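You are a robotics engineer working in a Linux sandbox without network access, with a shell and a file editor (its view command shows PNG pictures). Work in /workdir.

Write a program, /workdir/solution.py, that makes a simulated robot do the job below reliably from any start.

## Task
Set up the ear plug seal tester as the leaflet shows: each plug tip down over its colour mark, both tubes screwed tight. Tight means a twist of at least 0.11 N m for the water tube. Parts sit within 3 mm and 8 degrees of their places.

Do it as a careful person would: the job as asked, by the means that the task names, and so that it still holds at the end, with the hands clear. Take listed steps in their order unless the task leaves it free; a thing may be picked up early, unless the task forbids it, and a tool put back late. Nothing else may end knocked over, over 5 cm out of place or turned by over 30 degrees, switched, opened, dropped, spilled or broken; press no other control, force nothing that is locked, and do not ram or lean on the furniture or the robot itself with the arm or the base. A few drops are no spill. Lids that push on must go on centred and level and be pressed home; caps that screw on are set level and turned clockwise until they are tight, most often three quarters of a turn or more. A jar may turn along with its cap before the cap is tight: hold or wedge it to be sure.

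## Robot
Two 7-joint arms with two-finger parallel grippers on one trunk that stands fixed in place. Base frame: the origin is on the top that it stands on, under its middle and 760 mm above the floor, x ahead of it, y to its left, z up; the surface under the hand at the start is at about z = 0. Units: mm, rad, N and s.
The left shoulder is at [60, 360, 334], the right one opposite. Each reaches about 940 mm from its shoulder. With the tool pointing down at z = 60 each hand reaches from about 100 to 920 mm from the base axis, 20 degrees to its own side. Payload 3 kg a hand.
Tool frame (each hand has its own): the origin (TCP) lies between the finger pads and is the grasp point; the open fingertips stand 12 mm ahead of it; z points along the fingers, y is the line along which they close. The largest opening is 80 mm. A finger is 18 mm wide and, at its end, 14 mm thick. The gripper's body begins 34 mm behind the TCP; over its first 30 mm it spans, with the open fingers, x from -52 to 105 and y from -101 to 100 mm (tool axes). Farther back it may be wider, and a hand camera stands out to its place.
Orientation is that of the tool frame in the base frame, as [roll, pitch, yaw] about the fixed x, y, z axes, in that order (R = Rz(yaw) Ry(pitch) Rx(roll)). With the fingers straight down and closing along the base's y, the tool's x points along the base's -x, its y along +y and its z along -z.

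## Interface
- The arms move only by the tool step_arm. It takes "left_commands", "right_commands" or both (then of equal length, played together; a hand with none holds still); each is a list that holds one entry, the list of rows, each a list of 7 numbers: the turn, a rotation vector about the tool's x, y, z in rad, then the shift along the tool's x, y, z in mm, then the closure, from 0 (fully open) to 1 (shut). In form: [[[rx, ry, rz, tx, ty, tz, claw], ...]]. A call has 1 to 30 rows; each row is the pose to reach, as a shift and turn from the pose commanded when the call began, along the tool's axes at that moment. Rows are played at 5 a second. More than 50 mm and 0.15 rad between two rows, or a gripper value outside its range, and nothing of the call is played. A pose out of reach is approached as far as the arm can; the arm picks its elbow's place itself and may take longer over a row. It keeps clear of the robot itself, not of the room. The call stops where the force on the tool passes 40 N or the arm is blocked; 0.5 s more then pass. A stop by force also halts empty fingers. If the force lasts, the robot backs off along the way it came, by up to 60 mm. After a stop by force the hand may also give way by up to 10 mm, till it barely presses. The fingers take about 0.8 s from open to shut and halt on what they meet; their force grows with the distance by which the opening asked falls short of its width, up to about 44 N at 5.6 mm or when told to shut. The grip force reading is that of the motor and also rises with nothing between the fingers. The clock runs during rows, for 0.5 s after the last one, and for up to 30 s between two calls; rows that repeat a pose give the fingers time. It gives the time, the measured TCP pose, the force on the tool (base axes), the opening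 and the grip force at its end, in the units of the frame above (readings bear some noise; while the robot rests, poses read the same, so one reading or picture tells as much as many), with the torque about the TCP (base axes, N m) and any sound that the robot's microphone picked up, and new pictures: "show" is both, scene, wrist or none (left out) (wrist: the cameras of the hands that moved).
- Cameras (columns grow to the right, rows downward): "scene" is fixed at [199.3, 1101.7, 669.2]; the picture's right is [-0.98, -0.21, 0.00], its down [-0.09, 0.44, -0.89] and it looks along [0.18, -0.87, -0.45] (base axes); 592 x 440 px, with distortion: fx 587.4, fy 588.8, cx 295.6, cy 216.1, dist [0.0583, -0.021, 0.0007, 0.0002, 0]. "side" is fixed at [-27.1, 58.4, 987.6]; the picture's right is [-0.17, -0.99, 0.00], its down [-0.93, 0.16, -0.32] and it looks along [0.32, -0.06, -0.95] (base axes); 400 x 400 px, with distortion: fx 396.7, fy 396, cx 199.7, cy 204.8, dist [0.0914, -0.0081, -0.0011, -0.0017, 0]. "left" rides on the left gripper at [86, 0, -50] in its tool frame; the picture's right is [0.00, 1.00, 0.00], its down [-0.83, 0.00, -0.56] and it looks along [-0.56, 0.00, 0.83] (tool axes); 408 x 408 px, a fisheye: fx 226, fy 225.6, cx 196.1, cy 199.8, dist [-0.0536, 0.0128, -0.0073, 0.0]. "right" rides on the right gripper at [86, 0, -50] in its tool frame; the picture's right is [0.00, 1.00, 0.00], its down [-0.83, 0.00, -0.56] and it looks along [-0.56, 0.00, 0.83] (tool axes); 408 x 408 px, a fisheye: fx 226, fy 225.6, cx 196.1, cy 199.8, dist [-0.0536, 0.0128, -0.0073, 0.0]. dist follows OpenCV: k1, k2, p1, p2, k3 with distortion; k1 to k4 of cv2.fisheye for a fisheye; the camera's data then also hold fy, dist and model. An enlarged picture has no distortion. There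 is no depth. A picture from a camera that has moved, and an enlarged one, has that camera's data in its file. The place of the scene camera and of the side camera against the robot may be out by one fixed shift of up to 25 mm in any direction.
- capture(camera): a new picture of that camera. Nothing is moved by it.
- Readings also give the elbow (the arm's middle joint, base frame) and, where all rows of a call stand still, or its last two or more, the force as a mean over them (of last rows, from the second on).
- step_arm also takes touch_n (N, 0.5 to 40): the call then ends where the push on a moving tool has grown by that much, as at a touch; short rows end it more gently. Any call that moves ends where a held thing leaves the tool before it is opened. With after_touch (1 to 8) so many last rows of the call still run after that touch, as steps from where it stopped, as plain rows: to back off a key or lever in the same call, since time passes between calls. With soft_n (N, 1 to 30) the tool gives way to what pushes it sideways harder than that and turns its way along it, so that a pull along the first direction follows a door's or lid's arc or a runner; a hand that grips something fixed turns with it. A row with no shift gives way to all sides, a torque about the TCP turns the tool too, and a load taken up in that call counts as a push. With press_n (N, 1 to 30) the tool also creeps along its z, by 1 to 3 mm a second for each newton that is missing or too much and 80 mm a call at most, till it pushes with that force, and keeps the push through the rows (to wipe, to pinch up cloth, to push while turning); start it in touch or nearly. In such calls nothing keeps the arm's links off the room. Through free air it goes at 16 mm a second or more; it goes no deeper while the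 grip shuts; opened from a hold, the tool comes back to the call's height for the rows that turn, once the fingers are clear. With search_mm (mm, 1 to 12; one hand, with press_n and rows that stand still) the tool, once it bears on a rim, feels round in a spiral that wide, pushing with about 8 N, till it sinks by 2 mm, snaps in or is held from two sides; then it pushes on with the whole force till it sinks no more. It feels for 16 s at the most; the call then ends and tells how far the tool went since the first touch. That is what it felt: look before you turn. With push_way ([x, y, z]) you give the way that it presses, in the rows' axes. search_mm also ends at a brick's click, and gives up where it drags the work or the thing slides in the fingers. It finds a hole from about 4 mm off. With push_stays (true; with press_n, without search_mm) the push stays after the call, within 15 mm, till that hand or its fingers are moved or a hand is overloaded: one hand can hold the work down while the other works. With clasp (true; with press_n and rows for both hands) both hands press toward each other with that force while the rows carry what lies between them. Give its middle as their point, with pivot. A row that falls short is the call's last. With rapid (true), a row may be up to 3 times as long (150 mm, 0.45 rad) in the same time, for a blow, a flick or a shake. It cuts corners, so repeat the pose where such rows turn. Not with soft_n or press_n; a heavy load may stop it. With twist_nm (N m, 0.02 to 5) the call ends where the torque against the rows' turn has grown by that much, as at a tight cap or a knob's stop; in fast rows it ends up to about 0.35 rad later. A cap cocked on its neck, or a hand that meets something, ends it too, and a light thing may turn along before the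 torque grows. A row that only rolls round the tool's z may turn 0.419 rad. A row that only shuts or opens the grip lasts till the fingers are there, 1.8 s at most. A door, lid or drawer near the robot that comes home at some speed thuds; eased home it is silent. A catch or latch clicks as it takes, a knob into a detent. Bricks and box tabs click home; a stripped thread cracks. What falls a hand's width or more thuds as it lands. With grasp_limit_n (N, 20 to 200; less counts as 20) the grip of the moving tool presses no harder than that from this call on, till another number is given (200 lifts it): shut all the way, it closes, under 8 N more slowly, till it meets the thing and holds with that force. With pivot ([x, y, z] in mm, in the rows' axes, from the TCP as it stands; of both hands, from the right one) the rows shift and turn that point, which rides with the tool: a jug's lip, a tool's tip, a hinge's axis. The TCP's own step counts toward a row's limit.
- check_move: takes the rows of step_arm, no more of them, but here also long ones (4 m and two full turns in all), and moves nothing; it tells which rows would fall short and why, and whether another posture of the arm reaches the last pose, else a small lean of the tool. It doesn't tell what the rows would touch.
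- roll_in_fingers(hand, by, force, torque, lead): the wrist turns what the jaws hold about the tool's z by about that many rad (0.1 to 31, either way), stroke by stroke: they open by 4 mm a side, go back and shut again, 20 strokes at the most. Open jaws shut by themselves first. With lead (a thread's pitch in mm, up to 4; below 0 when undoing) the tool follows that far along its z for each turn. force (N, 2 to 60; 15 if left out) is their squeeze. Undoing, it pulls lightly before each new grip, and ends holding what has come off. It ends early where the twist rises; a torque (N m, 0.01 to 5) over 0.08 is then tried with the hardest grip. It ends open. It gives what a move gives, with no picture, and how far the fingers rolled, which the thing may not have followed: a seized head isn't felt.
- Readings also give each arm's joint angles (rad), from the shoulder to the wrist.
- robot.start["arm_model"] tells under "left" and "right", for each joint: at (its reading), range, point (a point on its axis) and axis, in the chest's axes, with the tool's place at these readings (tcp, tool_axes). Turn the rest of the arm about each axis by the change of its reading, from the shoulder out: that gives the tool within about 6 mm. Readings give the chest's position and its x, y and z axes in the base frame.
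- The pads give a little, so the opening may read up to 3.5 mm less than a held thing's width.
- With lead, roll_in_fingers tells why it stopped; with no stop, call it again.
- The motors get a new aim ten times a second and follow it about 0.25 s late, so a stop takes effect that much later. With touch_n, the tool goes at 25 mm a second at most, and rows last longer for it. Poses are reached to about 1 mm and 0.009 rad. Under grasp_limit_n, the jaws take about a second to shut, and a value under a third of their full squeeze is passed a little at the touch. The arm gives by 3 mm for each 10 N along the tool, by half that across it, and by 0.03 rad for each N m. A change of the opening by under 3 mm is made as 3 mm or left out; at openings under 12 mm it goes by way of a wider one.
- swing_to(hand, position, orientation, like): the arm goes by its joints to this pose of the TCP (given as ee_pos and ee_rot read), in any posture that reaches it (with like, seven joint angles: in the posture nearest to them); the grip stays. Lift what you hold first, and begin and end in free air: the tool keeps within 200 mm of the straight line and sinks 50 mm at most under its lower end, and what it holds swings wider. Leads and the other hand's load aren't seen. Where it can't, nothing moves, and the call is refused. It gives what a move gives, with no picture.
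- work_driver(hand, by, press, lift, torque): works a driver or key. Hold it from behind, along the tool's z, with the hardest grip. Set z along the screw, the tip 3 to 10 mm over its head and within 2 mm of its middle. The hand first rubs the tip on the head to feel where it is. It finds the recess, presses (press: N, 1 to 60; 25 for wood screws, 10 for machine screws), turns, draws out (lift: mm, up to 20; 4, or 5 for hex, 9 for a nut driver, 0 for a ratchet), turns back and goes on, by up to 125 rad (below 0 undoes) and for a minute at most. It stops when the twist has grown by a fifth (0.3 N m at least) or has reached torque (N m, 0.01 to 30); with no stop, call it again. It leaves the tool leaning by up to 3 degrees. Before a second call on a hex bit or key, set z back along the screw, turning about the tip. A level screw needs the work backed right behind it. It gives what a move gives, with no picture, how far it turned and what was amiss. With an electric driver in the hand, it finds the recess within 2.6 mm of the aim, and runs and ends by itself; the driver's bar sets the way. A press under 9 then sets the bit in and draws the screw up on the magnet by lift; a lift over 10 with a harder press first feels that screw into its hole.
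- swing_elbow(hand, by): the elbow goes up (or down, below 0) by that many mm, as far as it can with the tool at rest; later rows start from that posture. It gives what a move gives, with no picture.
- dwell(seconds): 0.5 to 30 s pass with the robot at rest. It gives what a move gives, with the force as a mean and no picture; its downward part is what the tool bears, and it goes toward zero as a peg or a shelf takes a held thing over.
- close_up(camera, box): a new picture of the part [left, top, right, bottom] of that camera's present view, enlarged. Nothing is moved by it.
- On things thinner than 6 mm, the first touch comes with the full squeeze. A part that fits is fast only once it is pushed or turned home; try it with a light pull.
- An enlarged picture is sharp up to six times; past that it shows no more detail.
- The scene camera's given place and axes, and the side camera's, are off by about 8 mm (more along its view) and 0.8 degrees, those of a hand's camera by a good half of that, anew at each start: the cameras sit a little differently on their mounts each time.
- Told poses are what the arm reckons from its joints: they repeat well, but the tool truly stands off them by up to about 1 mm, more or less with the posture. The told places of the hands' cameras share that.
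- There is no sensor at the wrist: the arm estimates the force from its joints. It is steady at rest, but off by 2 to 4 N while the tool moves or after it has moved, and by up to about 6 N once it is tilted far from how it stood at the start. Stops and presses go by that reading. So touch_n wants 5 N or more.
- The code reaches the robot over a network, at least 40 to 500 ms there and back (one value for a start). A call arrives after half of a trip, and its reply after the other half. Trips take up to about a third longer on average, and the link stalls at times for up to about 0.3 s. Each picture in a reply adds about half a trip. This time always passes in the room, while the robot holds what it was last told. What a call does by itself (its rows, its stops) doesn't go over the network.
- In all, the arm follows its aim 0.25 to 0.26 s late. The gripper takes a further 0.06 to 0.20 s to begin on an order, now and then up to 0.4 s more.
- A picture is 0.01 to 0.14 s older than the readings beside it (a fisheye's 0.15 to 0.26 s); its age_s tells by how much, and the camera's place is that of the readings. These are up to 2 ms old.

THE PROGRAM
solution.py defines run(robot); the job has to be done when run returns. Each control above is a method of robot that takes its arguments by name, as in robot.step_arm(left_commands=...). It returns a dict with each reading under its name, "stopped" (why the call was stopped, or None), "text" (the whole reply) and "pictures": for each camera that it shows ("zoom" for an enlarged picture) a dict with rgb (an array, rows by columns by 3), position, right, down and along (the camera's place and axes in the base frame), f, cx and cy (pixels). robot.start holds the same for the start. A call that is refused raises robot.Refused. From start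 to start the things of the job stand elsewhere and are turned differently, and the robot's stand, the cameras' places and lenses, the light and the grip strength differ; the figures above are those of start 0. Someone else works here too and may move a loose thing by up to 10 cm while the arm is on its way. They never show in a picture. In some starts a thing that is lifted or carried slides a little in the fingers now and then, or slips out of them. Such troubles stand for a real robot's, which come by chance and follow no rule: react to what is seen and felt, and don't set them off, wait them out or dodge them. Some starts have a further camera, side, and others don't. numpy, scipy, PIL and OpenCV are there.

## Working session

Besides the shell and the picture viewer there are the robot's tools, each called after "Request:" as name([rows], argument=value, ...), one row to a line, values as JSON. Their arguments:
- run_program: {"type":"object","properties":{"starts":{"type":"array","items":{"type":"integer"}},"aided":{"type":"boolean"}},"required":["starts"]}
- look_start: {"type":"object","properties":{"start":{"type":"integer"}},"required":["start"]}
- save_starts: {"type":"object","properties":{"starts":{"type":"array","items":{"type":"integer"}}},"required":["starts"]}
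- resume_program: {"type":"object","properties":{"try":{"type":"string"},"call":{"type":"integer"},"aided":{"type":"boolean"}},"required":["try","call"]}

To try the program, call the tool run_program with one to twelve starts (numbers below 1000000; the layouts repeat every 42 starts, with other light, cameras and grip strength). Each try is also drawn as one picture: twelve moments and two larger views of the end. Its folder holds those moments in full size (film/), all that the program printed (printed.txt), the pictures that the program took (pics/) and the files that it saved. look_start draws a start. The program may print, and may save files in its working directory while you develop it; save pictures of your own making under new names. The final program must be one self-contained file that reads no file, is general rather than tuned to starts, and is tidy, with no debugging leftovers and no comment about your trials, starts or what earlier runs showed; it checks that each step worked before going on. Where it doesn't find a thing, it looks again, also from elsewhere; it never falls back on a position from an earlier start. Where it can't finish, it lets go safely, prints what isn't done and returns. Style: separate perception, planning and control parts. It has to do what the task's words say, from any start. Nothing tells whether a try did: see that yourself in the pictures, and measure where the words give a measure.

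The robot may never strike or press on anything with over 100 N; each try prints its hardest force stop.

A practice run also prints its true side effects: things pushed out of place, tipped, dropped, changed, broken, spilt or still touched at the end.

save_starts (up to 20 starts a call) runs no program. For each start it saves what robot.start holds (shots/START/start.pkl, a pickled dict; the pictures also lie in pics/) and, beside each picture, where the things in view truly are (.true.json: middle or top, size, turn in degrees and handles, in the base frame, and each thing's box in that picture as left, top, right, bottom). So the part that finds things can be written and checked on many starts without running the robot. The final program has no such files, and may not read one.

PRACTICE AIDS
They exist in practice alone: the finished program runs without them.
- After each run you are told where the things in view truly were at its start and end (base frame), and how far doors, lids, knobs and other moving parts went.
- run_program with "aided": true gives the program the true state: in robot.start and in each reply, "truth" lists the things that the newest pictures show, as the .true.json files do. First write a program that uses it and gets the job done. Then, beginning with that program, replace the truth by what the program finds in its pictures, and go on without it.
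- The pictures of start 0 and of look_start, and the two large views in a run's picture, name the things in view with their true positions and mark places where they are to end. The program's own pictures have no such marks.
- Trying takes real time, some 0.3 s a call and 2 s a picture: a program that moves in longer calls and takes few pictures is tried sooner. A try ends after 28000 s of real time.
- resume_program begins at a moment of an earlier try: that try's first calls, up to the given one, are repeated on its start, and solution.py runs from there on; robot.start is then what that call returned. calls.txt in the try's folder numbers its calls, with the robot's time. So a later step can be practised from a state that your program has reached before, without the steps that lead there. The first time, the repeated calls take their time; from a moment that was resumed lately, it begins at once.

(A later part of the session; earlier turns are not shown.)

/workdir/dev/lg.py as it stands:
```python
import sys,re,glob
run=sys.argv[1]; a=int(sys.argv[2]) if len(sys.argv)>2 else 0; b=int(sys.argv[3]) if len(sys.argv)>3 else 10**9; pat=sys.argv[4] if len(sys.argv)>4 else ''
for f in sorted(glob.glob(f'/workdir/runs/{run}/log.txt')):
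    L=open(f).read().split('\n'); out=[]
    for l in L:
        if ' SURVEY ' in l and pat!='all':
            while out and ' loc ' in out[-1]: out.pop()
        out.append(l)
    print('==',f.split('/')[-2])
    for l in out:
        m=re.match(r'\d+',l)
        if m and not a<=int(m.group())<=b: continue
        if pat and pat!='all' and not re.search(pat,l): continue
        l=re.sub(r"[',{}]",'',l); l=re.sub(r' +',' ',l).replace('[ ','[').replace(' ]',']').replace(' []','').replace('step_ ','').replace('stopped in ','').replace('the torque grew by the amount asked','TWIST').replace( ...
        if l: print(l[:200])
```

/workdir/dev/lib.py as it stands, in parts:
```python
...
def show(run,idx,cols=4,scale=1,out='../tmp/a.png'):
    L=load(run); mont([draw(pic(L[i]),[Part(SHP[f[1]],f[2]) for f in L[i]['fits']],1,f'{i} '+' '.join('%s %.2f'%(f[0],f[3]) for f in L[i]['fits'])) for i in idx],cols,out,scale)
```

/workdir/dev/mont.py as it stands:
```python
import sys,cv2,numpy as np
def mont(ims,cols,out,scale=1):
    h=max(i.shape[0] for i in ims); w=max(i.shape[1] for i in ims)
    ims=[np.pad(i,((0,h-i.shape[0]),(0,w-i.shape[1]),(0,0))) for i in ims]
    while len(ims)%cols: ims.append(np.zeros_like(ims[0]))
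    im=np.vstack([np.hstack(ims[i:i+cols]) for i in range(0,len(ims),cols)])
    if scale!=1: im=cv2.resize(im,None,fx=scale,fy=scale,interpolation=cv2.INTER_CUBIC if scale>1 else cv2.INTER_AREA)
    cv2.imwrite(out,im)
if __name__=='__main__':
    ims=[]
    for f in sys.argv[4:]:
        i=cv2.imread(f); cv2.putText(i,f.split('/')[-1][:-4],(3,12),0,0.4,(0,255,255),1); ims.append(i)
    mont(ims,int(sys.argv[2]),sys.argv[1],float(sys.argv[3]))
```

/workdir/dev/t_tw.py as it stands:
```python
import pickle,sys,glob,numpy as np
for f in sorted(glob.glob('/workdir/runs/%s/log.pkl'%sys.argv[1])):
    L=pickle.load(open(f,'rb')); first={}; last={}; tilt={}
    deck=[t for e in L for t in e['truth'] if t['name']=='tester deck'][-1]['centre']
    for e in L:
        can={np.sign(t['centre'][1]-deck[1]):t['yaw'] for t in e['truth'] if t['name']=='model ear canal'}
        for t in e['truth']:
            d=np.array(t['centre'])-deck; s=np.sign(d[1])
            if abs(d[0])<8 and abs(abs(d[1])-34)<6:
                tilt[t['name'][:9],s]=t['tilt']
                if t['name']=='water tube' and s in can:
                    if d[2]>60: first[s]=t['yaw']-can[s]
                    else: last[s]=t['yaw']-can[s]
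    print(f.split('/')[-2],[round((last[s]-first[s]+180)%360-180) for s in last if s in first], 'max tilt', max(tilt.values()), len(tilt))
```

```bash
cd /workdir/dev && export OMP_NUM_THREADS=1 && python t_tw.py '024*' | cut -c10- | tr '\n' ';'; echo; python lg.py '024*t649761' 0 9999 all | grep -E 'yellow|SURVEY' | cut -c1-110 | head -70
```

```text
144548 [0, -1] max tilt 0 8;159997 [-1, 0] max tilt 0 8;22248 [-3, 0] max tilt 0 8;302473 [0, 0] max tilt 0 8;343540 [-1, 0] max tilt 0 8;347368 [0, 0] max tilt 0 8;515864 [-1, -1] max tilt 0 8;528215 [-1, 0] max tilt 0 8;565940 [-1, -1] max tilt 0 8;649761 [1, 0] max tilt 0 8;752539 [0, 0] max tilt 0 8;794079 [-2, -2] max tilt 0 8;
15 20 cal left (yellow black) [297. 0.1 9.]
28 38 cal right (yellow black) [297.3 -0.4 9.]
44 43 loc yellow plug [255.6 -317.3 24.] t0 r0.64 | err [-0.4 -0.3 -0.] t0 #21
60 62 SURVEY 9/9 cpu 13
230 356 PLAN left yellow plug final lean -0 [0. 0. 31.5] open 24 cost 1.9/2.0 cpu 1
237 371 loc yellow plug [256.7 -317.1 24.] t0 r0.29 | err [0.7 -0.1 -0.] t0 #78
237 371 SETBACK the yellow plug is no longer where it was
246 383 seat yellow plug [295.9 34.7 96.1] t9 r0.00 | err [-55.1 303.7 72.1] t0 #82
275 401 loc yellow plug [255.7 -317.3 24.] t0 r0.66 | err [-0.3 -0.3 -0.] t0 #106
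276 401 SURVEY 4/4 cpu 6
276 401 PLAN left yellow plug final lean -0 [0. 0. 31.5] open 24 cost 4.1/5.2 cpu 2
285 427 loc yellow plug [256.4 -317.1 24.] t0 r0.20 | err [0.4 -0.1 -0.] t0 #108
285 427 SETBACK the yellow plug is no longer where it was
294 439 seat yellow plug [293.1 34.3 103.7] t9 r0.00 | err [-57.9 303.3 79.7] t0 #112
322 458 loc yellow plug [255.9 -317.2 24.] t0 r0.64 | err [-0.1 -0.2 0.] t0 #135
323 458 loc yellow plug [255.8 -317.3 24.] t0 r0.63 | err [-0.2 -0.3 -0.] t0 #136
349 484 loc yellow plug [255.6 -318.1 24.] t0 r0.63 | err [-0.4 -1.1 0.] t0 #156
350 484 loc yellow plug [255.6 -318.1 24.] t0 r0.61 | err [-0.4 -1.1 0.] t0 #157
375 507 loc yellow plug [256.1 -317.2 24.] t0 r0.63 | err [0.1 -0.2 -0.] t0 #176
376 507 loc yellow plug [264.9 30.3 37.] t180 r0.33 | err [-86.1 299.3 13.] t0 #177
414 540 loc yellow plug [256.2 -317.2 24.] t0 r0.60 | err [0.2 -0.2 0.] t0 #205
415 540 loc yellow plug [263. -7.8 91.2] t23 r0.34 | err [-88. 261.2 67.2] t0 #206
431 559 loc yellow plug [263.3 64. 90.1] t15 r0.35 | err [-87.7 333. 66.1] t0 #216
431 559 SURVEY 4/4 cpu 13
431 559 PLAN left yellow plug final lean -0 [0. 0. 31.5] open 24 cost 10.1/11.2 cpu 3
442 586 loc yellow plug [256.6 -317.1 23.9] t0 r0.31 | err [0.6 -0.1 -0.1] t0 #217
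442 586 SETBACK the yellow plug is no longer where it was
451 599 seat yellow plug [292. 34.7 105.7] t12 r0.00 | err [-59. 303.7 81.7] t0 #221
480 616 loc yellow plug [255.7 -317.2 24.] t0 r0.62 | err [-0.3 -0.2 0.] t0 #245
481 616 loc yellow plug [255.6 -317.3 24.] t0 r0.62 | err [-0.4 -0.3 -0.] t0 #246
507 643 loc yellow plug [255.8 -317.3 24.] t0 r0.61 | err [-0.2 -0.3 0.] t0 #266
508 643 loc yellow plug [255.9 -317.3 24.] t0 r0.61 | err [-0.1 -0.3 -0.] t0 #267
521 655 loc yellow plug [267.6 33.8 85.1] t164 r0.36 | err [-83.4 302.8 61.1] t0 #277
534 667 loc yellow plug [255.7 -317.9 24.] t0 r0.64 | err [-0.3 -0.9 -0.] t0 #287
572 698 loc yellow plug [256.4 -316.8 24.] t0 r0.58 | err [0.4 0.2 0.] t0 #315
573 698 loc yellow plug [263.4 -8. 91.4] t23 r0.35 | err [-87.6 261. 67.4] t0 #316
588 718 SURVEY 4/4 cpu 12
588 718 PLAN left yellow plug final lean -0 [0. 0. 31.5] open 24 cost 20.1/21.2 cpu 3
599 745 loc yellow plug [256.3 -317.2 24.] t0 r0.21 | err [0.3 -0.2 -0.] t0 #326
599 745 SETBACK the yellow plug is no longer where it was
608 757 seat yellow plug [297.9 34.6 96.6] t8 r0.00 | err [-53.1 303.6 72.6] t0 #330
635 773 loc yellow plug [255.5 -317. 24.] t0 r0.62 | err [-0.5 0. -0.] t0 #352
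636 773 loc yellow plug [255.5 -317. 24.] t0 r0.61 | err [-0.5 0. -0.] t0 #353
662 799 loc yellow plug [255.8 -317.5 24.] t0 r0.63 | err [-0.2 -0.5 -0.] t0 #373
675 810 loc yellow plug [265.4 35.9 91.7] t12 r0.30 | err [-85.6 304.9 67.7] t0 #383
688 822 loc yellow plug [255.5 -317.5 24.] t0 r0.63 | err [-0.5 -0.5 -0.] t0 #393
726 855 loc yellow plug [256.3 -317. 24.] t0 r0.60 | err [0.3 -0. 0.] t0 #421
727 855 loc yellow plug [263.3 -8.4 91.6] t23 r0.35 | err [-87.7 260.6 67.6] t0 #422
743 873 loc yellow plug [263.9 64.5 91.1] t15 r0.35 | err [-87.1 333.5 67.1] t0 #432
743 873 SURVEY 4/4 cpu 11
743 873 PLAN left yellow plug final lean -0 [0. 0. 31.5] open 24 cost 34.1/35.2 cpu 3
754 900 loc yellow plug [256.3 -317.1 24.] t0 r0.26 | err [0.3 -0.1 -0.] t0 #433
754 900 SETBACK the yellow plug is no longer where it was
763 913 seat yellow plug [292.8 34.3 104.] t9 r0.00 | err [-58.2 303.3 80.] t0 #437
792 930 loc yellow plug [255.7 -317.1 24.] t0 r0.63 | err [-0.3 -0.1 0.] t0 #461
793 930 loc yellow plug [255.6 -317.2 24.] t0 r0.63 | err [-0.4 -0.2 -0.] t0 #462
819 957 loc yellow plug [255.7 -317.5 24.] t0 r0.62 | err [-0.3 -0.5 0.] t0 #482
832 968 loc yellow plug [265.3 35.4 91.9] t13 r0.28 | err [-85.7 304.4 67.9] t0 #492
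845 980 loc yellow plug [255.5 -317.9 24.] t0 r0.65 | err [-0.5 -0.9 -0.] t0 #502
883 1011 loc yellow plug [256.1 -317.3 24.] t0 r0.61 | err [0.1 -0.3 -0.] t0 #530
884 1011 loc yellow plug [263.1 -8.3 91.4] t23 r0.35 | err [-87.9 260.7 67.4] t0 #531
899 1028 SURVEY 4/4 cpu 11
911 1028 SETBACK no yellow plug was found within reach
919 1052 seat yellow plug [292.2 33.5 108.7] t7 r0.00 | err [-58.8 302.5 84.7] t0 #544
933 1056 loc yellow plug [255.7 -317.2 24.] t0 r0.61 | err [-0.3 -0.2 -0.] t0 #556
934 1056 loc yellow plug [255.5 -317.4 24.] t0 r0.62 | err [-0.5 -0.4 -0.] t0 #557
960 1084 loc yellow plug [256.1 -317.9 24.] t0 r0.63 | err [0.1 -0.9 0.] t0 #577
961 1084 loc yellow plug [256.1 -317.9 24.] t0 r0.61 | err [0.1 -0.9 0.] t0 #578
986 1108 loc yellow plug [255.9 -317.9 24.] t0 r0.66 | err [-0.1 -0.9 -0.] t0 #597
999 1120 loc yellow plug [267.3 33.4 88.6] t165 r0.35 | err [-83.7 302.4 64.6] t0 #607
```

```bash
cd /workdir/dev && export OMP_NUM_THREADS=1 && python lg.py '024*t649761' 1000 1160 'PLAN|SETB|loc|held|seat' | cut -c1-120 | head -30; grep -n "def " lib.py; python -c "
from lib import *
show('024_start649761',[21,78,108,177],4)"
```

```text
== 024_start649761
1063 1172 PLAN left yellow plug [297.3 33.7 84.5] lean 14 [0. 0. 31.5] open 24 cost 1.6/5.2 cpu 8
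1067 1193 loc yellow plug [256.2 -317.3 24.] t0 r0.71 | err [0.2 -0.3 0.] t0 #646
1069 1197 loc yellow plug [256.2 -317.2 23.8] t0 r0.69 | err [0.2 -0.2 -0.2] t0 #647
1070 1197 PLAN left yellow plug [297.3 33.7 84.5] lean 14 [0. 0. 33.] open 24 cost 0.4/4.9 cpu 1
1080 1213 held yellow plug [297.7 33.1 151.7] t0 r0.62 | err [0.7 0.1 0.7] t0 #649
1084 1218 held yellow plug [297.7 34.4 126.8] t0 r0.61 | err [0.7 0.4 0.8] t0 #651
1088 1227 PLAN right yellow plug final lean -0 [0. 0. 31.5] open 24 cost 0.5/1.4 cpu 1
1093 1236 loc yellow plug [298.4 35.7 92.1] t0 r0.57 | err [1.4 1.7 -2.9] t0 #652
1095 1240 loc yellow plug [297.4 33.6 95.2] t1 r0.60 | err [0.4 -0.4 0.2] t0 #653
1095 1240 PLAN right yellow plug final lean -0 [0. 0. 31.5] open 24 cost -0.2/-0.4 cpu 0
1105 1252 held yellow plug [297.7 34.6 147.1] t1 r0.58 | err [0.7 -0.4 0.1] t1 #655
1109 1257 held yellow plug [297.7 33.6 121.9] t0 r0.58 | err [0.7 -0.4 -0.1] t1 #657
1117 1269 seat yellow plug [297. 33.7 95.2] t1 r0.80 | err [0. -1.3 0.2] t0 #659
1117 1269 PLAN left black plug final lean -0 [0. 0. 31.5] open 24 cost 0.4/1.4 cpu 2
1124 1283 loc black plug [350.8 -268.7 24.] t0 r0.71 | err [-0.2 0.3 -0.] t0 #660
1126 1287 loc black plug [351.1 -268.8 23.5] t0 r0.67 | err [0.1 0.2 -0.5] t0 #661
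1126 1287 PLAN left black plug final lean -0 [0. 0. 31.5] open 24 cost -1.0/0.0 cpu 0
1136 1302 held black plug [296.6 -33.8 147.2] t0 r0.57 | err [-0.4 0.2 -0.8] t1 #663
1140 1306 held black plug [296.2 -33.3 121.8] t0 r0.57 | err [0.2 0.7 -0.2] t0 #665
1148 1319 seat black plug [296.6 -33.4 95.2] t1 r0.65 | err [-0.4 0.6 0.2] t0 #667
1148 1319 PLAN left tube final lean -0 [0. 0. 61.] open 52 cost 0.3/-0.4 cpu 1
1152 1327 loc tube [300.3 -308.2 45.9] t0 r0.50 | err [0.3 -0.2 -0.1] t0 y-172 #668
1154 1331 loc tube [300.3 -308.2 45.7] t0 r0.46 | err [0.3 -0.2 -0.3] t0 y-172 #669
1154 1331 PLAN left tube final lean -0 [0. 0. 61.] open 52 cost -1.0/-0.7 cpu 0
6:def draw(pic,items,k=1,txt=''):
13:def mk(e,mount=MOUNT):
15:def tilt(p): return np.degrees(angle_between(p.axis,Z))
17:def load(run): return pickle.load(open(glob.glob(f'/workdir/runs/{run}/log.pkl')[0],'rb'))
18:def pic(e): return Picture(cv2.imdecode(e['rgb'],1),e['pose'],e['f'],e['c'],[Solid(*b) for b in e['blinds']])
19:def show(run,idx,cols=4,scale=1,out='../tmp/a.png'):
```

View /workdir/tmp/a.png

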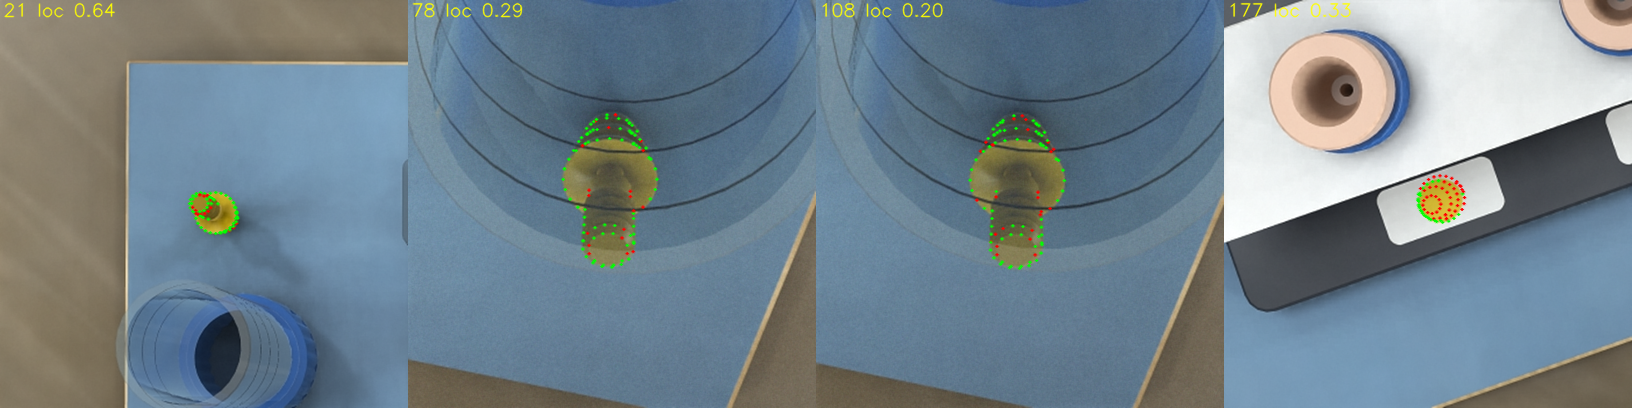

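```bash
cd /workdir/dev && export OMP_NUM_THREADS=1 && for r in 347368 144548 752539 22248 343540; do python lg.py "024*t$r" | grep -B3 -A0 -E 'SETBACK' | grep -v '^--' | cut -c1-200; echo; done; python lg.py '023*' | grep -B2 -E 'no longer|shifted' | grep -v '^--' | cut -c1-110
```

```text
313 550 seat yellow plug [297.5 34.4 95.1] t1 r0.76 | err [-0.5 0.4 0.1] t0 #93
313 550 PLAN left black plug final lean -0 [0. 0. 31.5] open 24 cost 1.2/2.2 cpu 1
317 559 loc black plug [351.8 -322.9 23.7] t43 r0.32 | err [12.8 -0.9 -0.3] t0 #94
317 559 SETBACK the black plug is no longer where it was
354 589 SURVEY 3/3 cpu 6
354 589 PLAN left black plug final lean -0 [0. 0. 31.5] open 24 cost 3.3/4.3 cpu 3
360 612 loc black plug [347.6 -321.2 23.7] t30 r0.32 | err [8.6 0.8 -0.3] t0 #122
360 612 SETBACK the black plug is no longer where it was

120 175 CHECK left hand would fall short: row 1 (row 1: the arm would meet the robots body; short by 213.0 mm and 0.75 rad; another posture of the arm reaches the last pose)
120 175 PLAN right cup [237.8 214.7 9.] lean -14 [0. 0. 34.] open 54 cost 0.4/3.5 cpu 13
125 198 loc cup [260. 362.6 30.4] t59 r0.09 | err [55. 15.6 1.4] t0 #47
125 198 SETBACK the cup is no longer where it was
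521 879 seat tube [247.1 84. 113.8] t0 r0.62 | err [0.1 -0. -0.2] t0 y-98 #150
521 879 PLAN left tube [261.2 -88.9 28.6] lean 90 [4. 0. 8.] open 57 cost 0.6/11.9 cpu 1
524 888 NOROUTE [-0.08 -0.88 -0.02 2.16 -0.02 1.86 -0.1] [1.19 0.9 0.13 1.26 -0.13 1.02 -3.29] [56.4 40.6] [20. 8.6]
524 888 SETBACK the arm found no clear way
532 897 seat tube [247.3 16.1 117.3] t2 r0.01 | err [0.3 -67.9 3.3] t0 y-98 #154
556 911 SURVEY 1/1 cpu 2
556 911 PLAN left tube [261.2 -88.9 28.6] lean -90 [-7.5 0. 8.] open 57 cost 0.4/12.1 cpu 2
559 923 SETBACK swing_to was refused: it found no way there; nothing moved

118 178 PLAN right cup [287.2 165. 9.] lean 14 [0. 0. 34.] open 54 cost 0.8/3.9 cpu 13
123 198 loc cup [192.4 190.4 24.6] t26 r0.61 | err [-0.6 -0.6 -0.4] t26 #49
124 202 r touch_n: 7 [173.1 182.0 80.7] [-0.3 0.8 0.9] [0.05 -0.07 0.08] 54.2 q7 -2.56 ["right hand out of reach approached as far as the arm can: row 11 (row 11: the arm would meet the robots body"]
124 202 SETBACK the arm fell short

98 129 loc cup [235.4 293.1 28.8] t0 r0.58 | err [0.4 0.1 -0.2] t0 #45
98 129 PLAN right cup [287.3 165.1 9.] lean 14 [0. 0. 34.] open 54 cost -1.0/2.1 cpu 0
101 134 r touch_n: 7 [238.1 293.1 52.4] [0.1 1.0 0.5] [-0.06 0.02 0.02] 54.1 q7 1.18 ["right hand out of reach approached as far as the arm can: row 7 (row 7: the arm would meet the robots body; "]
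101 134 SETBACK the arm fell short
316 426 seat black plug [296.9 -34.7 94.9] t0 r0.68 | err [-0.1 0.3 -0.1] t0 #122
316 426 PLAN left tube final lean -0 [0. 0. 61.] open 52 cost 0.1/-0.8 cpu 1
320 431 loc tube [393.4 -60.4 46.9] t114 r0.06 | err [-9.6 41.6 0.9] t0 y128 #123
320 431 SETBACK the tube is no longer where it was

101 151 PLAN right cup [312.4 239.5 9.] lean -26 [0. 0. 34.] open 54 cost -0.6/2.9 cpu 2
105 163 r grip: 30 [252.2 373.4 37.1] [0.7 -0.9 0.1] [0.22 0.12 0.01] 35.6 q7 -0.80
108 168 swing r [268.4 347.9 155.3] [0.9 0.2 0.7] [-0.12 -0.02 0.01] 14.8 q7 -1.06 [heard: thud stopped: the held thing left the tool]
108 168 SETBACK the cup slipped out of the fingers
215 351 PLAN right cup final lean -0 [0. 0. 34.] open 54 cost 0.4/0.8 cpu 1
222 367 loc cup [311.4 239.1 28.8] t0 r0.60 | err [-0.6 0.1 -0.2] t0 #92
224 371 loc cup [316.4 237.2 24.8] t144 r0.03 | err [-75.6 -24.8 -4.2] t0 #93
224 371 SETBACK the cup is no longer where it was
455 735 tester deck [297.8 -0.5 76.8] t0 r0.56 | err [0.8 -0.5 -0.2] t0 #181 yaw 0.2
456 735 seat black plug [298.1 -34.6 94.9] t0 r0.69 | err [1.1 -0.6 -0.1] t0 #182
456 735 PLAN left tube final lean -0 [0. 0. 61.] open 52 cost 0.2/-0.5 cpu 1
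457 739 SETBACK swing_to was refused: it found no way there; nothing moved
520 874 PLAN left tube final lean -0 [0. 0. 61.] open 52 cost -1.0/-0.8 cpu 0
524 882 l grip: 200 [432.2 -127.5 69.7] [-1.0 -1.3 0.1] [0.02 -0.08 0.05] 33.3 q7 -2.16
526 886 l [432.2 -126.9 159.9] [0.7 -0.5 -1.0] [0.04 -0.09 0.0] 0.0 q7 -2.19 [row 6: the held thing left the tool]
526 886 SETBACK the tube slipped out of the fingers

427 621 PLAN left tube final lean -0 [0. 0. 61.] open 52 cost 0.3/0.4 cpu 0
431 627 loc tube [365.1 -126.1 51.4] t105 r0.07 | err [70.1 2.9 5.4] t0 y174 #136
431 627 SETBACK the tube is no longer where it was
404 744 PLAN left tube [287.4 -114.8 9.] lean -14 [0. 0. 61.] open 52 cost 0.4/3.5 cpu 1
411 760 loc tube [190.4 -240.4 45.1] t78 r0.00 | err [-74.6 -19.4 -0.9] t0 y127 #108
411 760 SETBACK the tube is no longer where it was
66 103 loc cup [302. 329.6 28.8] t0 r0.53 | err [-0. 0.6 -0.2] t0 #35
68 107 loc cup [296.1 322.9 22.7] t74 r0.03 | err [-1.9 58.9 -6.3] t0 #36
68 107 SETBACK the cup is no longer where it was
300 446 loc cup [330.4 -147.4 41.8] t11 r0.37 | err [33.4 -181.4 3.8] t0 #181
302 450 loc cup [331.7 -146.8 29.] t180 r0.25 | err [34.7 -180.8 -9.] t0 #182
302 450 SETBACK the cup is no longer where it was
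163 203 loc cup [302.7 235.4 28.9] t0 r0.58 | err [-0.3 0.4 -0.1] t0 #86
165 206 loc cup [285.6 239.9 31.1] t37 r0.08 | err [50.6 -29.1 2.1] t0 #87
165 206 SETBACK the cup is no longer where it was
248 315 loc canal [309.8 -15.5 24.] t0 r0.81 | err [-0.2 0.5 0.] t0 #113
250 318 loc canal [309.7 -15.6 24.3] t0 r0.30 | err [-0.3 0.4 0.3] t0 #114
250 318 SETBACK the canal is no longer where it was
313 572 tester deck [297.7 -0.1 77.1] t0 r0.60 | err [0.7 -0.1 0.1] t0 #96 yaw -0.1
314 572 held black plug [299.8 -39.7 155.7] t6 r0.54 | err [1.8 -0.7 12.7] t4 #97
314 572 SETBACK the black plug has shifted too far in the fingers
```

```bash
cd /workdir/dev && wc -l src/*.py && cat src/70_job.py
```

```text
   99 src/00_head.py
   68 src/05_solid.py
  143 src/10_shapes.py
   19 src/15_seats.py
  306 src/20_edges.py
  173 src/30_scene.py
  249 src/40_kin.py
  267 src/50_plan.py
  166 src/60_arm.py
  478 src/70_job.py
 1968 total


class Crew:
    """Moves the two arms about the scene, one at a time, while the other rests out of the way."""

    def __init__(self, robot):
        link = Link(robot)
        self.arms = [Arm(link, "left"), Arm(link, "right")]
        self.pedestals = [solid for arm in self.arms for solid in arm.chain.pedestal()]
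        self.scene = Scene(shift([*SEARCH_CENTRE, BOARD_LEVEL]))

    def other(self, arm):
        return self.arms[arm is self.arms[0]]

    def space(self, arm, other_joints, solids, cramped=False):
        """What an arm keeps clear of; a cramped space does with smaller safety margins."""
        other = self.other(arm)
        hand = [solid.moved(other.chain.tool(other_joints)) for solid in other.body()]
        solids = [solid.padded(-cramped * min(solid.pad, 3)) for solid in solids]
        solids += [solid.padded(SELF_CLEARANCE - cramped * (8 if solid.rounded else 26)) for solid in self.pedestals]
        return Space(solids, other.chain.solids(other_joints) + hand)

    def admits(self, arm, pose, opening):
        """Close to its pedestals, the robot itself is asked whether it lets a hand take a pose."""
        gap = Space(self.pedestals, floor=-np.inf).clearance(hand_solids(opening), pose[None], 40.0)[0]
        return gap > SELF_CLEARANCE + 5 or arm.can_reach(pose, opening)

    def router(self, arm):
        return Router(arm.chain, self.space(arm, self.other(arm).joints, self.scene.solids() + [CLUTTER]), arm.body())

    def clear(self, arm):
        """Lifts the hand, and what it holds, straight up out of the clutter."""
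        top = raised(arm.pose, arm.body(), 0)
        if top[2, 3] > arm.pose[2, 3] + 4:
            arm.move(top)

    def withdraw(self, arm):
        """Frees a hand that may be among things, and takes it up out of the clutter."""
        if arm.closure == 1:
            arm.open(arm.gap + 12)
        if arm.pose[2, 3] < 180:
            arm.move(arm.pose @ shift(-45 * Z), pace=8)
        self.clear(arm)

    def swing(self, arm, goal, pose=None):
        """Swings to a posture leg by leg, with a new route where a leg is refused or ends in another posture."""
        self.clear(arm)
        barred = []
        for _ in range(6):
            route = self.router(arm).route(arm.joints, goal, barred)
            if route is None:
                break
            for index, leg in enumerate(zip(route, route[1:]), 2):
                try:
                    if not arm.swing(leg[1], pose if index == len(route) else None):
                        raise Setback("the arm was stopped on its way")
                except Refusal:
                    barred.append(np.array(leg))
                    break
                if index == len(route):
                    return
                if np.abs(arm.joints - leg[1])[[1, 3, 4, 5]].max() > 0.3:
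                    break
        raise Setback("the arm found no clear way")

    def park(self, arm):
        if norm(spot(arm.pose) - spot(arm.chain.tool(arm.rest))) > 20:
            self.swing(arm, arm.rest)

    def travel(self, arm, pose, like):
        """Brings the tool to rest at a pose over the clutter, in a posture like the one given."""
        self.park(self.other(arm))
        goal = arm.chain.follow(like, pose)
        if goal is None:
            goal, _ = self.router(arm).posture(pose, like)
        if goal is None:
            raise Setback("the arm does not reach")
        self.swing(arm, goal, pose)
        arm.move(pose)

    def view(self, arm, target, distance, yaw, tilt, aside):
        """Points an arm's camera at a target, from as near the given side as it can; returns whether it could."""
        self.park(self.other(arm))
        router = self.router(arm)
        for change in (0, 0.25, -0.25, 0.5, -0.5):
            pose = viewpoint(target, distance, yaw + change, tilt, aside)
            posture, strain = router.posture(pose, arm.joints)
            if strain < 4 and router.space.clearance(router.body, pose[None])[0] > 15:
                self.travel(arm, pose, posture)
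                return True
        return False


class Scout:
    """Takes the hand cameras to where they can see, and keeps the scene up to date."""

    def __init__(self, crew):
        self.crew, self.refuted = crew, []

    def stations(self, arms):
        """Visits places from which a camera looks straight down; yields the arm and the point under it."""
        for (x, y, yaw), arm in itertools.product(STATIONS, arms):
            below = spot(self.crew.scene.bench, [x, y * arm.sign, -BOARD_LEVEL])
            if self.crew.view(arm, below, 380, yaw * arm.sign, 0.598, 0):
                yield arm, below

    def find_stand(self, arm):
        """A picture of the stand and its pose in it."""
        for _ in self.stations([arm]):
            for offset in (0 * X, 140 * Y, -140 * Y, 120 * X):
                point = spot(self.crew.scene.stand) + offset
                picture = arm.look_round(point + 30 * Z, 135)
                stand = seek(STAND, shift(point) @ resting_poses(STAND), [picture], 90)
                if stand.score > 0.45 and Match(STAND, stand.pose, picture, 1).share > 0.8:
                    return picture, stand.pose
        raise Setback("the stand is nowhere to be seen")

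    def calibrate(self, arm):
        """Measures the camera's mount from several views of the stand; returns the colours of the stand's marks."""
        sightings = [self.find_stand(arm)]
        for yaw, tilt in ((0, 0.1), (-1.3, 0.5), (-2.6, 0.35)):
            stand = Part(STAND, levelled(sightings[0][1], BOARD_LEVEL))
            if self.crew.view(arm, stand.middle, 230, yaw * arm.sign, tilt, 0.12):
                picture = arm.look_at(stand, 4)
                sightings.append((picture, seek(STAND, stand.pose[None], [picture], 15).pose))
        correction, pose = calibrate(sightings, BOARD_LEVEL)
        ratings = [rating(STAND, p.pose @ inverse(correction) @ inverse(p.pose) @ pose, p) for p, _ in sightings]
        if len(ratings) < 3 or min(ratings) < 0.4:
            raise Setback("the views of the stand do not agree")
        arm.mount, self.crew.scene = arm.mount @ correction, Scene(pose)
        return mark_colours(*sightings[1])

    def confirm(self, arm, guess, blinds):
        """The part that an enlarged picture shows at a guess, rated lower if it is unlikely or was wrong before."""
        scene = self.crew.scene
        picture = arm.look_at(guess, 10, blinds)
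        part = locate(guess, [picture], scene, 8)
        wrong = sum(p.shape is part.shape and norm(p.middle - part.middle) < 15 for p in self.refuted)
        part.score *= 0.8 ** wrong * credibility(part, picture, scene.tester() + scene.loose)
        return part

    def survey(self, shapes, known):
        """Looks the bench over, from more and more places, till it is sure of a part for each of the shapes."""
        scene = self.crew.scene
        scene.loose, doubtful, missing = list(known), [], list(shapes)
        stations = self.stations(sorted(self.crew.arms, key=lambda arm: arm.pose[2, 3]))
        while missing and (station := next(stations, None)):
            arm, below = station
            blinds = [solid for part in scene.tester()[1:] + scene.loose for solid in part.solids()]
            blinds += scene.room + self.crew.pedestals
            tiles = [arm.look_round(below + [x, y, 0], 120, blinds) for x in (-165, 0, 165) for y in (-165, 0, 165)]
            for shape in (DECK, TUBE, CANAL, *PLUGS.values(), CUP):
                for guess in candidates(shape, tiles, scene)[:4] if shape in missing else []:
                    if shape not in missing or guess.score < 0.8 * FAINT:
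                        break
                    part = self.confirm(arm, guess, blinds)
                    (scene.loose if part.is_sure else doubtful).append(part)
                    if part.is_sure:
                        missing.remove(shape)
                        for hiding in [blinds] + [tile.blinds for tile in tiles]:
                            hiding += part.solids()
        for part in sorted(doubtful, key=lambda part: -part.score):
            apart = all(norm(part.middle - other.middle) > 20 for other in scene.loose)
            if part.shape in missing and part.score > FAINT and apart:
                missing.remove(part.shape)
                scene.loose.append(part)

    def look_again(self, arm, part, earlier):
        """A loose part, measured anew from where the hand is, and the pictures taken of it so far."""
        scene = self.crew.scene
        pictures = earlier + [arm.look_at(part, 10, scene.room + blinds_of(scene.tester() + scene.loose))]
        found = locate(part, pictures, scene, 12)
        if found.score < 0.77 * part.shape.sure:
            self.refuted.append(part)
            raise Setback(f"the {part.shape.name} is no longer where it was")
        return found, pictures

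    def look_in_hand(self, arm):
        part = arm.load()
        found = locate_held(part, arm.look_at(part, 7, blinds_of(self.crew.scene.tester())), arm.pose)
        if found.score < FAINT:
            raise Setback(f"the {part.shape.name} sits in the fingers in an unknown way")
        arm.held = Part(part.shape, inverse(arm.pose) @ found.pose)

    def look_at_tester(self, arm, seat=None, reach=8.0):
        """Measures where the tester is, past what may be at a seat; returns whether it was seen."""
        scene = self.crew.scene
        mark = [part for part in scene.tester() if not part.shape.is_round][-1]
        over = [part for part in scene.tester() if part.middle[2] > mark.middle[2]]
        blinds = blinds_of(over + ([arm.load()] if arm.held else [scene.seated(seat)]))
        poses = turn(Z, np.arange(-reach, reach + 1, 4) / 90, mark.middle) @ mark.pose
        pictures = [arm.look_at(mark, reach / 2, blinds)]
        found = likeliest([best_fit(mark.shape, [mark.pose], pictures, doubt=LEVEL),
                           seek(mark.shape, poses, pictures, reach, doubt=LEVEL)])
        if found.is_sure:
            scene.stand = levelled(found.pose @ inverse(mark.pose) @ scene.stand, BOARD_LEVEL)
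        return found.is_sure

    def look_at_seat(self, arm, seat):
        """The part that is seen at a seat."""
        part = self.crew.scene.seated(seat)
        others = [other for other in self.crew.scene.tester() if norm(other.middle - part.middle) > 1]
        return locate_seated(part, arm.look_at(part, 9, blinds_of(others)))

    def inspect(self, seat):
        """Finds the tester again, from high up if it has been moved, and returns the part seen at a seat."""
        scene = self.crew.scene
        arm = min(self.crew.arms, key=lambda arm: arm.pose[2, 3])
        for _ in itertools.chain([None], (self.look_at_tester(arm, seat, 120) for _ in self.stations([arm]))):
            if self.crew.view(arm, scene.seated(seat).middle, 220, 0, 0.1, 0) and self.look_at_tester(arm, seat):
                return self.look_at_seat(arm, seat)
        raise Setback("the tester is nowhere to be seen")


class Fitter:
    """Takes the parts one by one and fits them to the tester."""

    def __init__(self, robot):
        self.crew = Crew(robot)
        self.scout, self.shunned, self.trying = Scout(self.crew), [], None
        self.seats = leaflet_steps(PLUGS)

    @property
    def scene(self):
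        return self.crew.scene

    def open_seats(self):
        return [seat for seat in self.seats if seat not in self.scene.filled]

    def planner(self, arm, part, cramped):
        space = self.crew.space(arm, self.crew.other(arm).rest, self.scene.solids(but=part), cramped)
        return Planner(part, arm.chain, arm.joints, space, self.shunned, functools.partial(self.crew.admits, arm))

    def plan(self, parts, seat, arms):
        """The arm, the part and the plan that bring a part nearer to a seat most easily."""
        best, limit = None, 36
        for cramped in (False, True):
            planners = {(arm, part): self.planner(arm, part, cramped) for arm in arms for part in parts}
            tiers = [(price, goals, part) for part in parts for price, goals in goal_tiers(part, seat, self.scene)]
            for price, goals, part in sorted(tiers, key=lambda tier: tier[0]):
                goals = list(goals) if price < limit else []
                for arm in arms:
                    if plan := planners[arm, part].plan(goals, price, limit):
                        best, limit = (arm, part, plan), plan.cost
            if best:
                return best
        raise Setback(f"no {seat.shape.name} was found within reach")

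    def feel_to(self, arm, pose):
        """Goes to a pose that should be in free air, ready to stop at a touch."""
        free = arm.move(pose, pace=5, touch_n=7)
        if norm(spot(arm.pose) - spot(pose)) > 2.5:
            raise Setback("the arm fell short" if free else "the hand touched something on its way")

    def close_in(self, arm, part, seat, plan):
        """Brings the open fingers round a part, measuring it and planning anew on the way."""
        for _ in range(4):
            self.trying = plan.pick.pose
            self.crew.clear(arm)
            arm.open(plan.pick.opening)
            self.crew.travel(arm, raised(plan.pick.near, arm.body(), 45), plan.pick.joints)
            seen, pictures = self.scout.look_again(arm, part, [])
            self.feel_to(arm, shift(seen.middle - part.middle) @ plan.pick.near)
            part, _ = self.scout.look_again(arm, seen, pictures)
            plan = self.plan([part], seat, [arm])[2]
            if is_close(arm.pose, plan.pick.near, 20, 0.3):
                arm.open(plan.pick.opening)
                arm.move(plan.pick.near)
                self.feel_to(arm, plan.pick.pose)
                return plan
        raise Setback(f"the {part.shape.name} does not keep still")

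    def take(self, arm, shape, plan):
        if not arm.shut(plan.grip.width, 200 if shape in (DECK, TUBE) else 30):
            raise Setback(f"the fingers missed the {shape.name}")
        arm.hold(Part(shape, plan.pick.pose @ inverse(plan.grip.pose)))

    def carry(self, arm, plan, height):
        """Brings the held part to a height over its goal, and returns that goal as it is seen from there."""
        self.trying, is_deck = plan.place.pose, arm.held.shape is DECK
        offset = inverse(self.scene.stand) @ plan.goal
        arm.rise(12, pace=6)
        top = raised(shift(height * Z) @ plan.place.pose, arm.body(), 25)
        self.crew.travel(arm, top @ shift(70 * is_deck * Y), plan.place.joints)
        if plan.on_tester and not self.scout.look_at_tester(arm):
            raise Setback("the tester is not where it was")
        hover = shift(height * Z) @ self.aim(arm, self.scene.stand @ offset)
        arm.move(shift(max((top - hover)[2, 3], 5) * Z) @ hover)
        self.feel_to(arm, hover)
        if plan.on_tester and not is_deck:
            self.scout.look_at_tester(arm)
        return self.scene.stand @ offset

    def aim(self, arm, goal):
        """The tool pose that puts the part at its goal; for an upright one, by how it is seen to sit in the fingers."""
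        if goal[2, 2] > 0.5:
            self.scout.look_in_hand(arm)
        end = over_goal(goal, arm.held, arm.pose)
        if Space(self.scene.solids()).clearance(hand_solids(arm.gap), end[None])[0] < -2:
            raise Setback(f"the {arm.held.shape.name} has shifted too far in the fingers")
        return end

    def lower(self, arm, goal, height):
        """Lines the held part up at a height over its goal and lowers it till it touches."""
        end = self.aim(arm, goal)
        arm.move(shift(height * Z) @ end)
        arm.move(shift(-2 * Z) @ end, pace=2, touch_n=6)

    def press_in(self, arm, seat, goal, **options):
        """Presses the held part down, harder if it sticks half way in; returns how far over its goal it stays."""
        short = (arm.press(seat.force, **options) @ arm.held.pose - goal)[2, 3]
        for force in (seat.force + 6, seat.force + 14):
            if seat.thread + 1.5 < short < seat.depth - 4:
                short = (arm.press(force) @ arm.held.pose - goal)[2, 3]
        return short

    def insert(self, arm, seat, goal):
        """Lowers the held part into its seat, and feels for the opening if it keeps missing it."""
        for search in ({}, {}, {"search_mm": 3}, {"search_mm": 5}):
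            self.lower(arm, goal, seat.depth + 3)
            short = self.press_in(arm, seat, goal, **search)
            if short < seat.thread + 2.3:
                return
            arm.rise(seat.depth + 6 - short, pace=5)
        raise Setback(f"the {seat.shape.name} does not go into its place")

    def screw_tight(self, arm, goal):
        """Turns a water tube down its thread, stroke by stroke, till it bears well over the twist that is asked."""
        bottom = (goal @ inverse(arm.held.pose))[2, 3]
        screw = np.array([0, 0, 1, 0, 0, THREAD_PITCH / (2 * np.pi)])
        for strokes in range(14):
            self.wind_back(arm, goal)
            stroke = np.outer(np.linspace(0, arm.roll_range()[1] - 0.3, 31)[1:], screw)
            creep = np.outer(np.linspace(0, 0.25, 13)[1:], screw)
            snug = not arm.play(stroke, twist_nm=SNUG) and not arm.play(creep, twist_nm=SNUG)
            if (snug or strokes > 6) and arm.pose[2, 3] < bottom + 2:
                for safety in (2.3, 2.0, 1.4, 1.4):
                    if (twist := self.proof_twist(arm)) > safety * TIGHT:
                        print(f"The water tube bears a twist of {twist:.2f} N m.")
                        return
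        raise Setback("the water tube does not get tight")

    def wind_back(self, arm, goal):
        """Takes a new grip on a water tube, with the wrist turned back as far as it goes."""
        arm.open(44)
        back = arm.roll_range()[0]
        for _ in range(2):
            arm.play(np.outer(np.arange(1, 9) / 16, [0, 0, back, 0, 0, 0]))
        upright = swing(arm.pose[:3, 2], -Z, spot(arm.pose)) @ arm.pose
        arm.move(shift((spot(goal) - spot(upright)) * (X + Y)) @ upright)
        if not arm.shut(34, 200):
            raise Setback("the water tube is not on its neck")

    def proof_twist(self, arm):
        """Turns the tube a little further and lets go; returns the twist that it bore, from the drop in torque."""
        if arm.closure < 1:
            arm.play([[0, 0, -0.11, 0, 0, 0]])
            arm.shut(34, 200)
        arm.play(np.outer([1, 2, 3, 4, 5, 5, 5], [0, 0, 0.022, 0, 0, 0]))
        loaded = arm.reading("torque")[2]
        arm.open(44)
        return loaded - arm.reading("torque")[2]

    def let_go(self, arm, approach):
        """Opens the fingers, at first only so far that a lying part comes to rest between them, and draws back."""
        if arm.held and arm.load().axis[2] < 0.5:
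            arm.open(arm.gap + 4.5)
            arm.command("dwell", seconds=2.5)
        arm.open(approach.opening)
        arm.move(arm.pose @ shift(-approach.back * Z), pace=8)

    def put_back(self, arm, pick):
        self.crew.travel(arm, raised(pick.pose, arm.body(), 45), pick.joints)
        if arm.move(shift(20 * Z) @ pick.pose, pace=5, touch_n=6):
            arm.move(shift(-3 * Z) @ pick.pose, pace=2, touch_n=6)
        self.let_go(arm, pick)

    def stage(self, arm, seat, plan):
        depth = seat.depth * plan.on_tester
        goal = self.carry(arm, plan, depth + 10)
        self.lower(arm, goal, depth + 5)
        self.let_go(arm, plan.place)
        self.scene.loose.append(Part(seat.shape, goal))
        if goal[2, 2] < 0.5:
            self.scene.awkward.append(drum(15, (0, 15), spot(plan.pick.pose)[:2]))

    def install(self, arm, seat, plan):
        goal = plan.goal
        if seat.shape not in (CANAL, TUBE) or not is_entered(arm.load(), seat, goal):
            goal = self.carry(arm, plan, seat.depth + 10)
            self.insert(arm, seat, goal)
        else:
            self.press_in(arm, seat, goal)
        if seat.thread:
            self.screw_tight(arm, goal)
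        self.let_go(arm, plan.place)
        self.scout.look_at_tester(arm, seat)
        if not is_home(self.scout.look_at_seat(arm, seat), self.scene.seated(seat).pose):
            raise Setback(f"the {seat.shape.name} does not sit right")
        self.scene.filled.append(seat)
        self.shunned = []

    def transfer(self, seat):
        """Moves one part: onto its seat if it can be gripped for that, else to where it can."""
        parts = [part for part in self.scene.loose if part.shape is seat.shape]
        at_seat = [part for part in parts if norm(part.middle - self.scene.seated(seat).middle) < 30]
        arm, part, plan = self.plan(at_seat or parts, seat, self.crew.arms)
        self.scene.loose.remove(part)
        plan = self.close_in(arm, part, seat, plan)
        self.take(arm, seat.shape, plan)
        try:
            (self.install if plan.final else self.stage)(arm, seat, plan)
        finally:
            if arm.held:
                self.put_back(arm, plan.pick)

    def take_stock(self):
        """Frees the hands, then finds the tester and the parts that are still to be fitted."""
        for arm in self.crew.arms:
            self.crew.withdraw(arm)
        fresh = [arm for arm in self.crew.arms if arm.mount is MOUNT]
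        for arm in fresh:
            self.seats = leaflet_steps(self.scout.calibrate(arm))
        askew = [] if fresh else self.check_seats()
        missing = [seat.shape for seat in self.open_seats()]
        for part in askew:
            missing.remove(part.shape)
        self.scout.survey(missing, askew)

    def check_seats(self):
        """Looks at the seat filled last and at the next one; returns the parts that are there but not home."""
        filled, askew = self.scene.filled, []
        for seat in filled[-1:] + self.open_seats()[:1]:
            part = self.scout.inspect(seat)
            home = is_home(part, self.scene.seated(seat).pose)
            if seat in filled and not home:
                filled.remove(seat)
            elif seat not in filled and home and not seat.thread:
                filled.append(seat)
            if seat not in filled and part.is_sure:
                askew.append(part)
        return askew

    def work(self):
        """Fills the seats in their order, and takes stock anew after each setback."""
        for arm in self.crew.arms:
            arm.rise(max(0, 380 - arm.pose[2, 3]), pace=40)
        known, tries = False, collections.Counter()
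        while self.open_seats() and tries[len(self.scene.filled)] < MOST_TRIES:
            tries[len(self.scene.filled)] += 1
            try:
                self.trying = None
                if not known:
                    self.take_stock()
                known = True
                self.transfer(self.open_seats()[0])
            except Setback as setback:
                print(f"Setback: {setback}.")
                known = False
                self.shunned += [] if self.trying is None else [self.trying]

    def finish(self):
        for arm in sorted(self.crew.arms, key=lambda arm: arm.pose[2, 3]):
            try:
                self.crew.withdraw(arm)
                self.crew.park(arm)
            except Setback as setback:
                print(f"The {arm.side} arm is not at rest: {setback}.")
        undone = ", ".join(seat.shape.name for seat in self.open_seats())
        print(f"Not fitted: {undone}." if undone else "The tester is set up.")


def run(robot):
    fitter = Fitter(robot)
    try:
        fitter.work()
    finally:
        fitter.finish()
```

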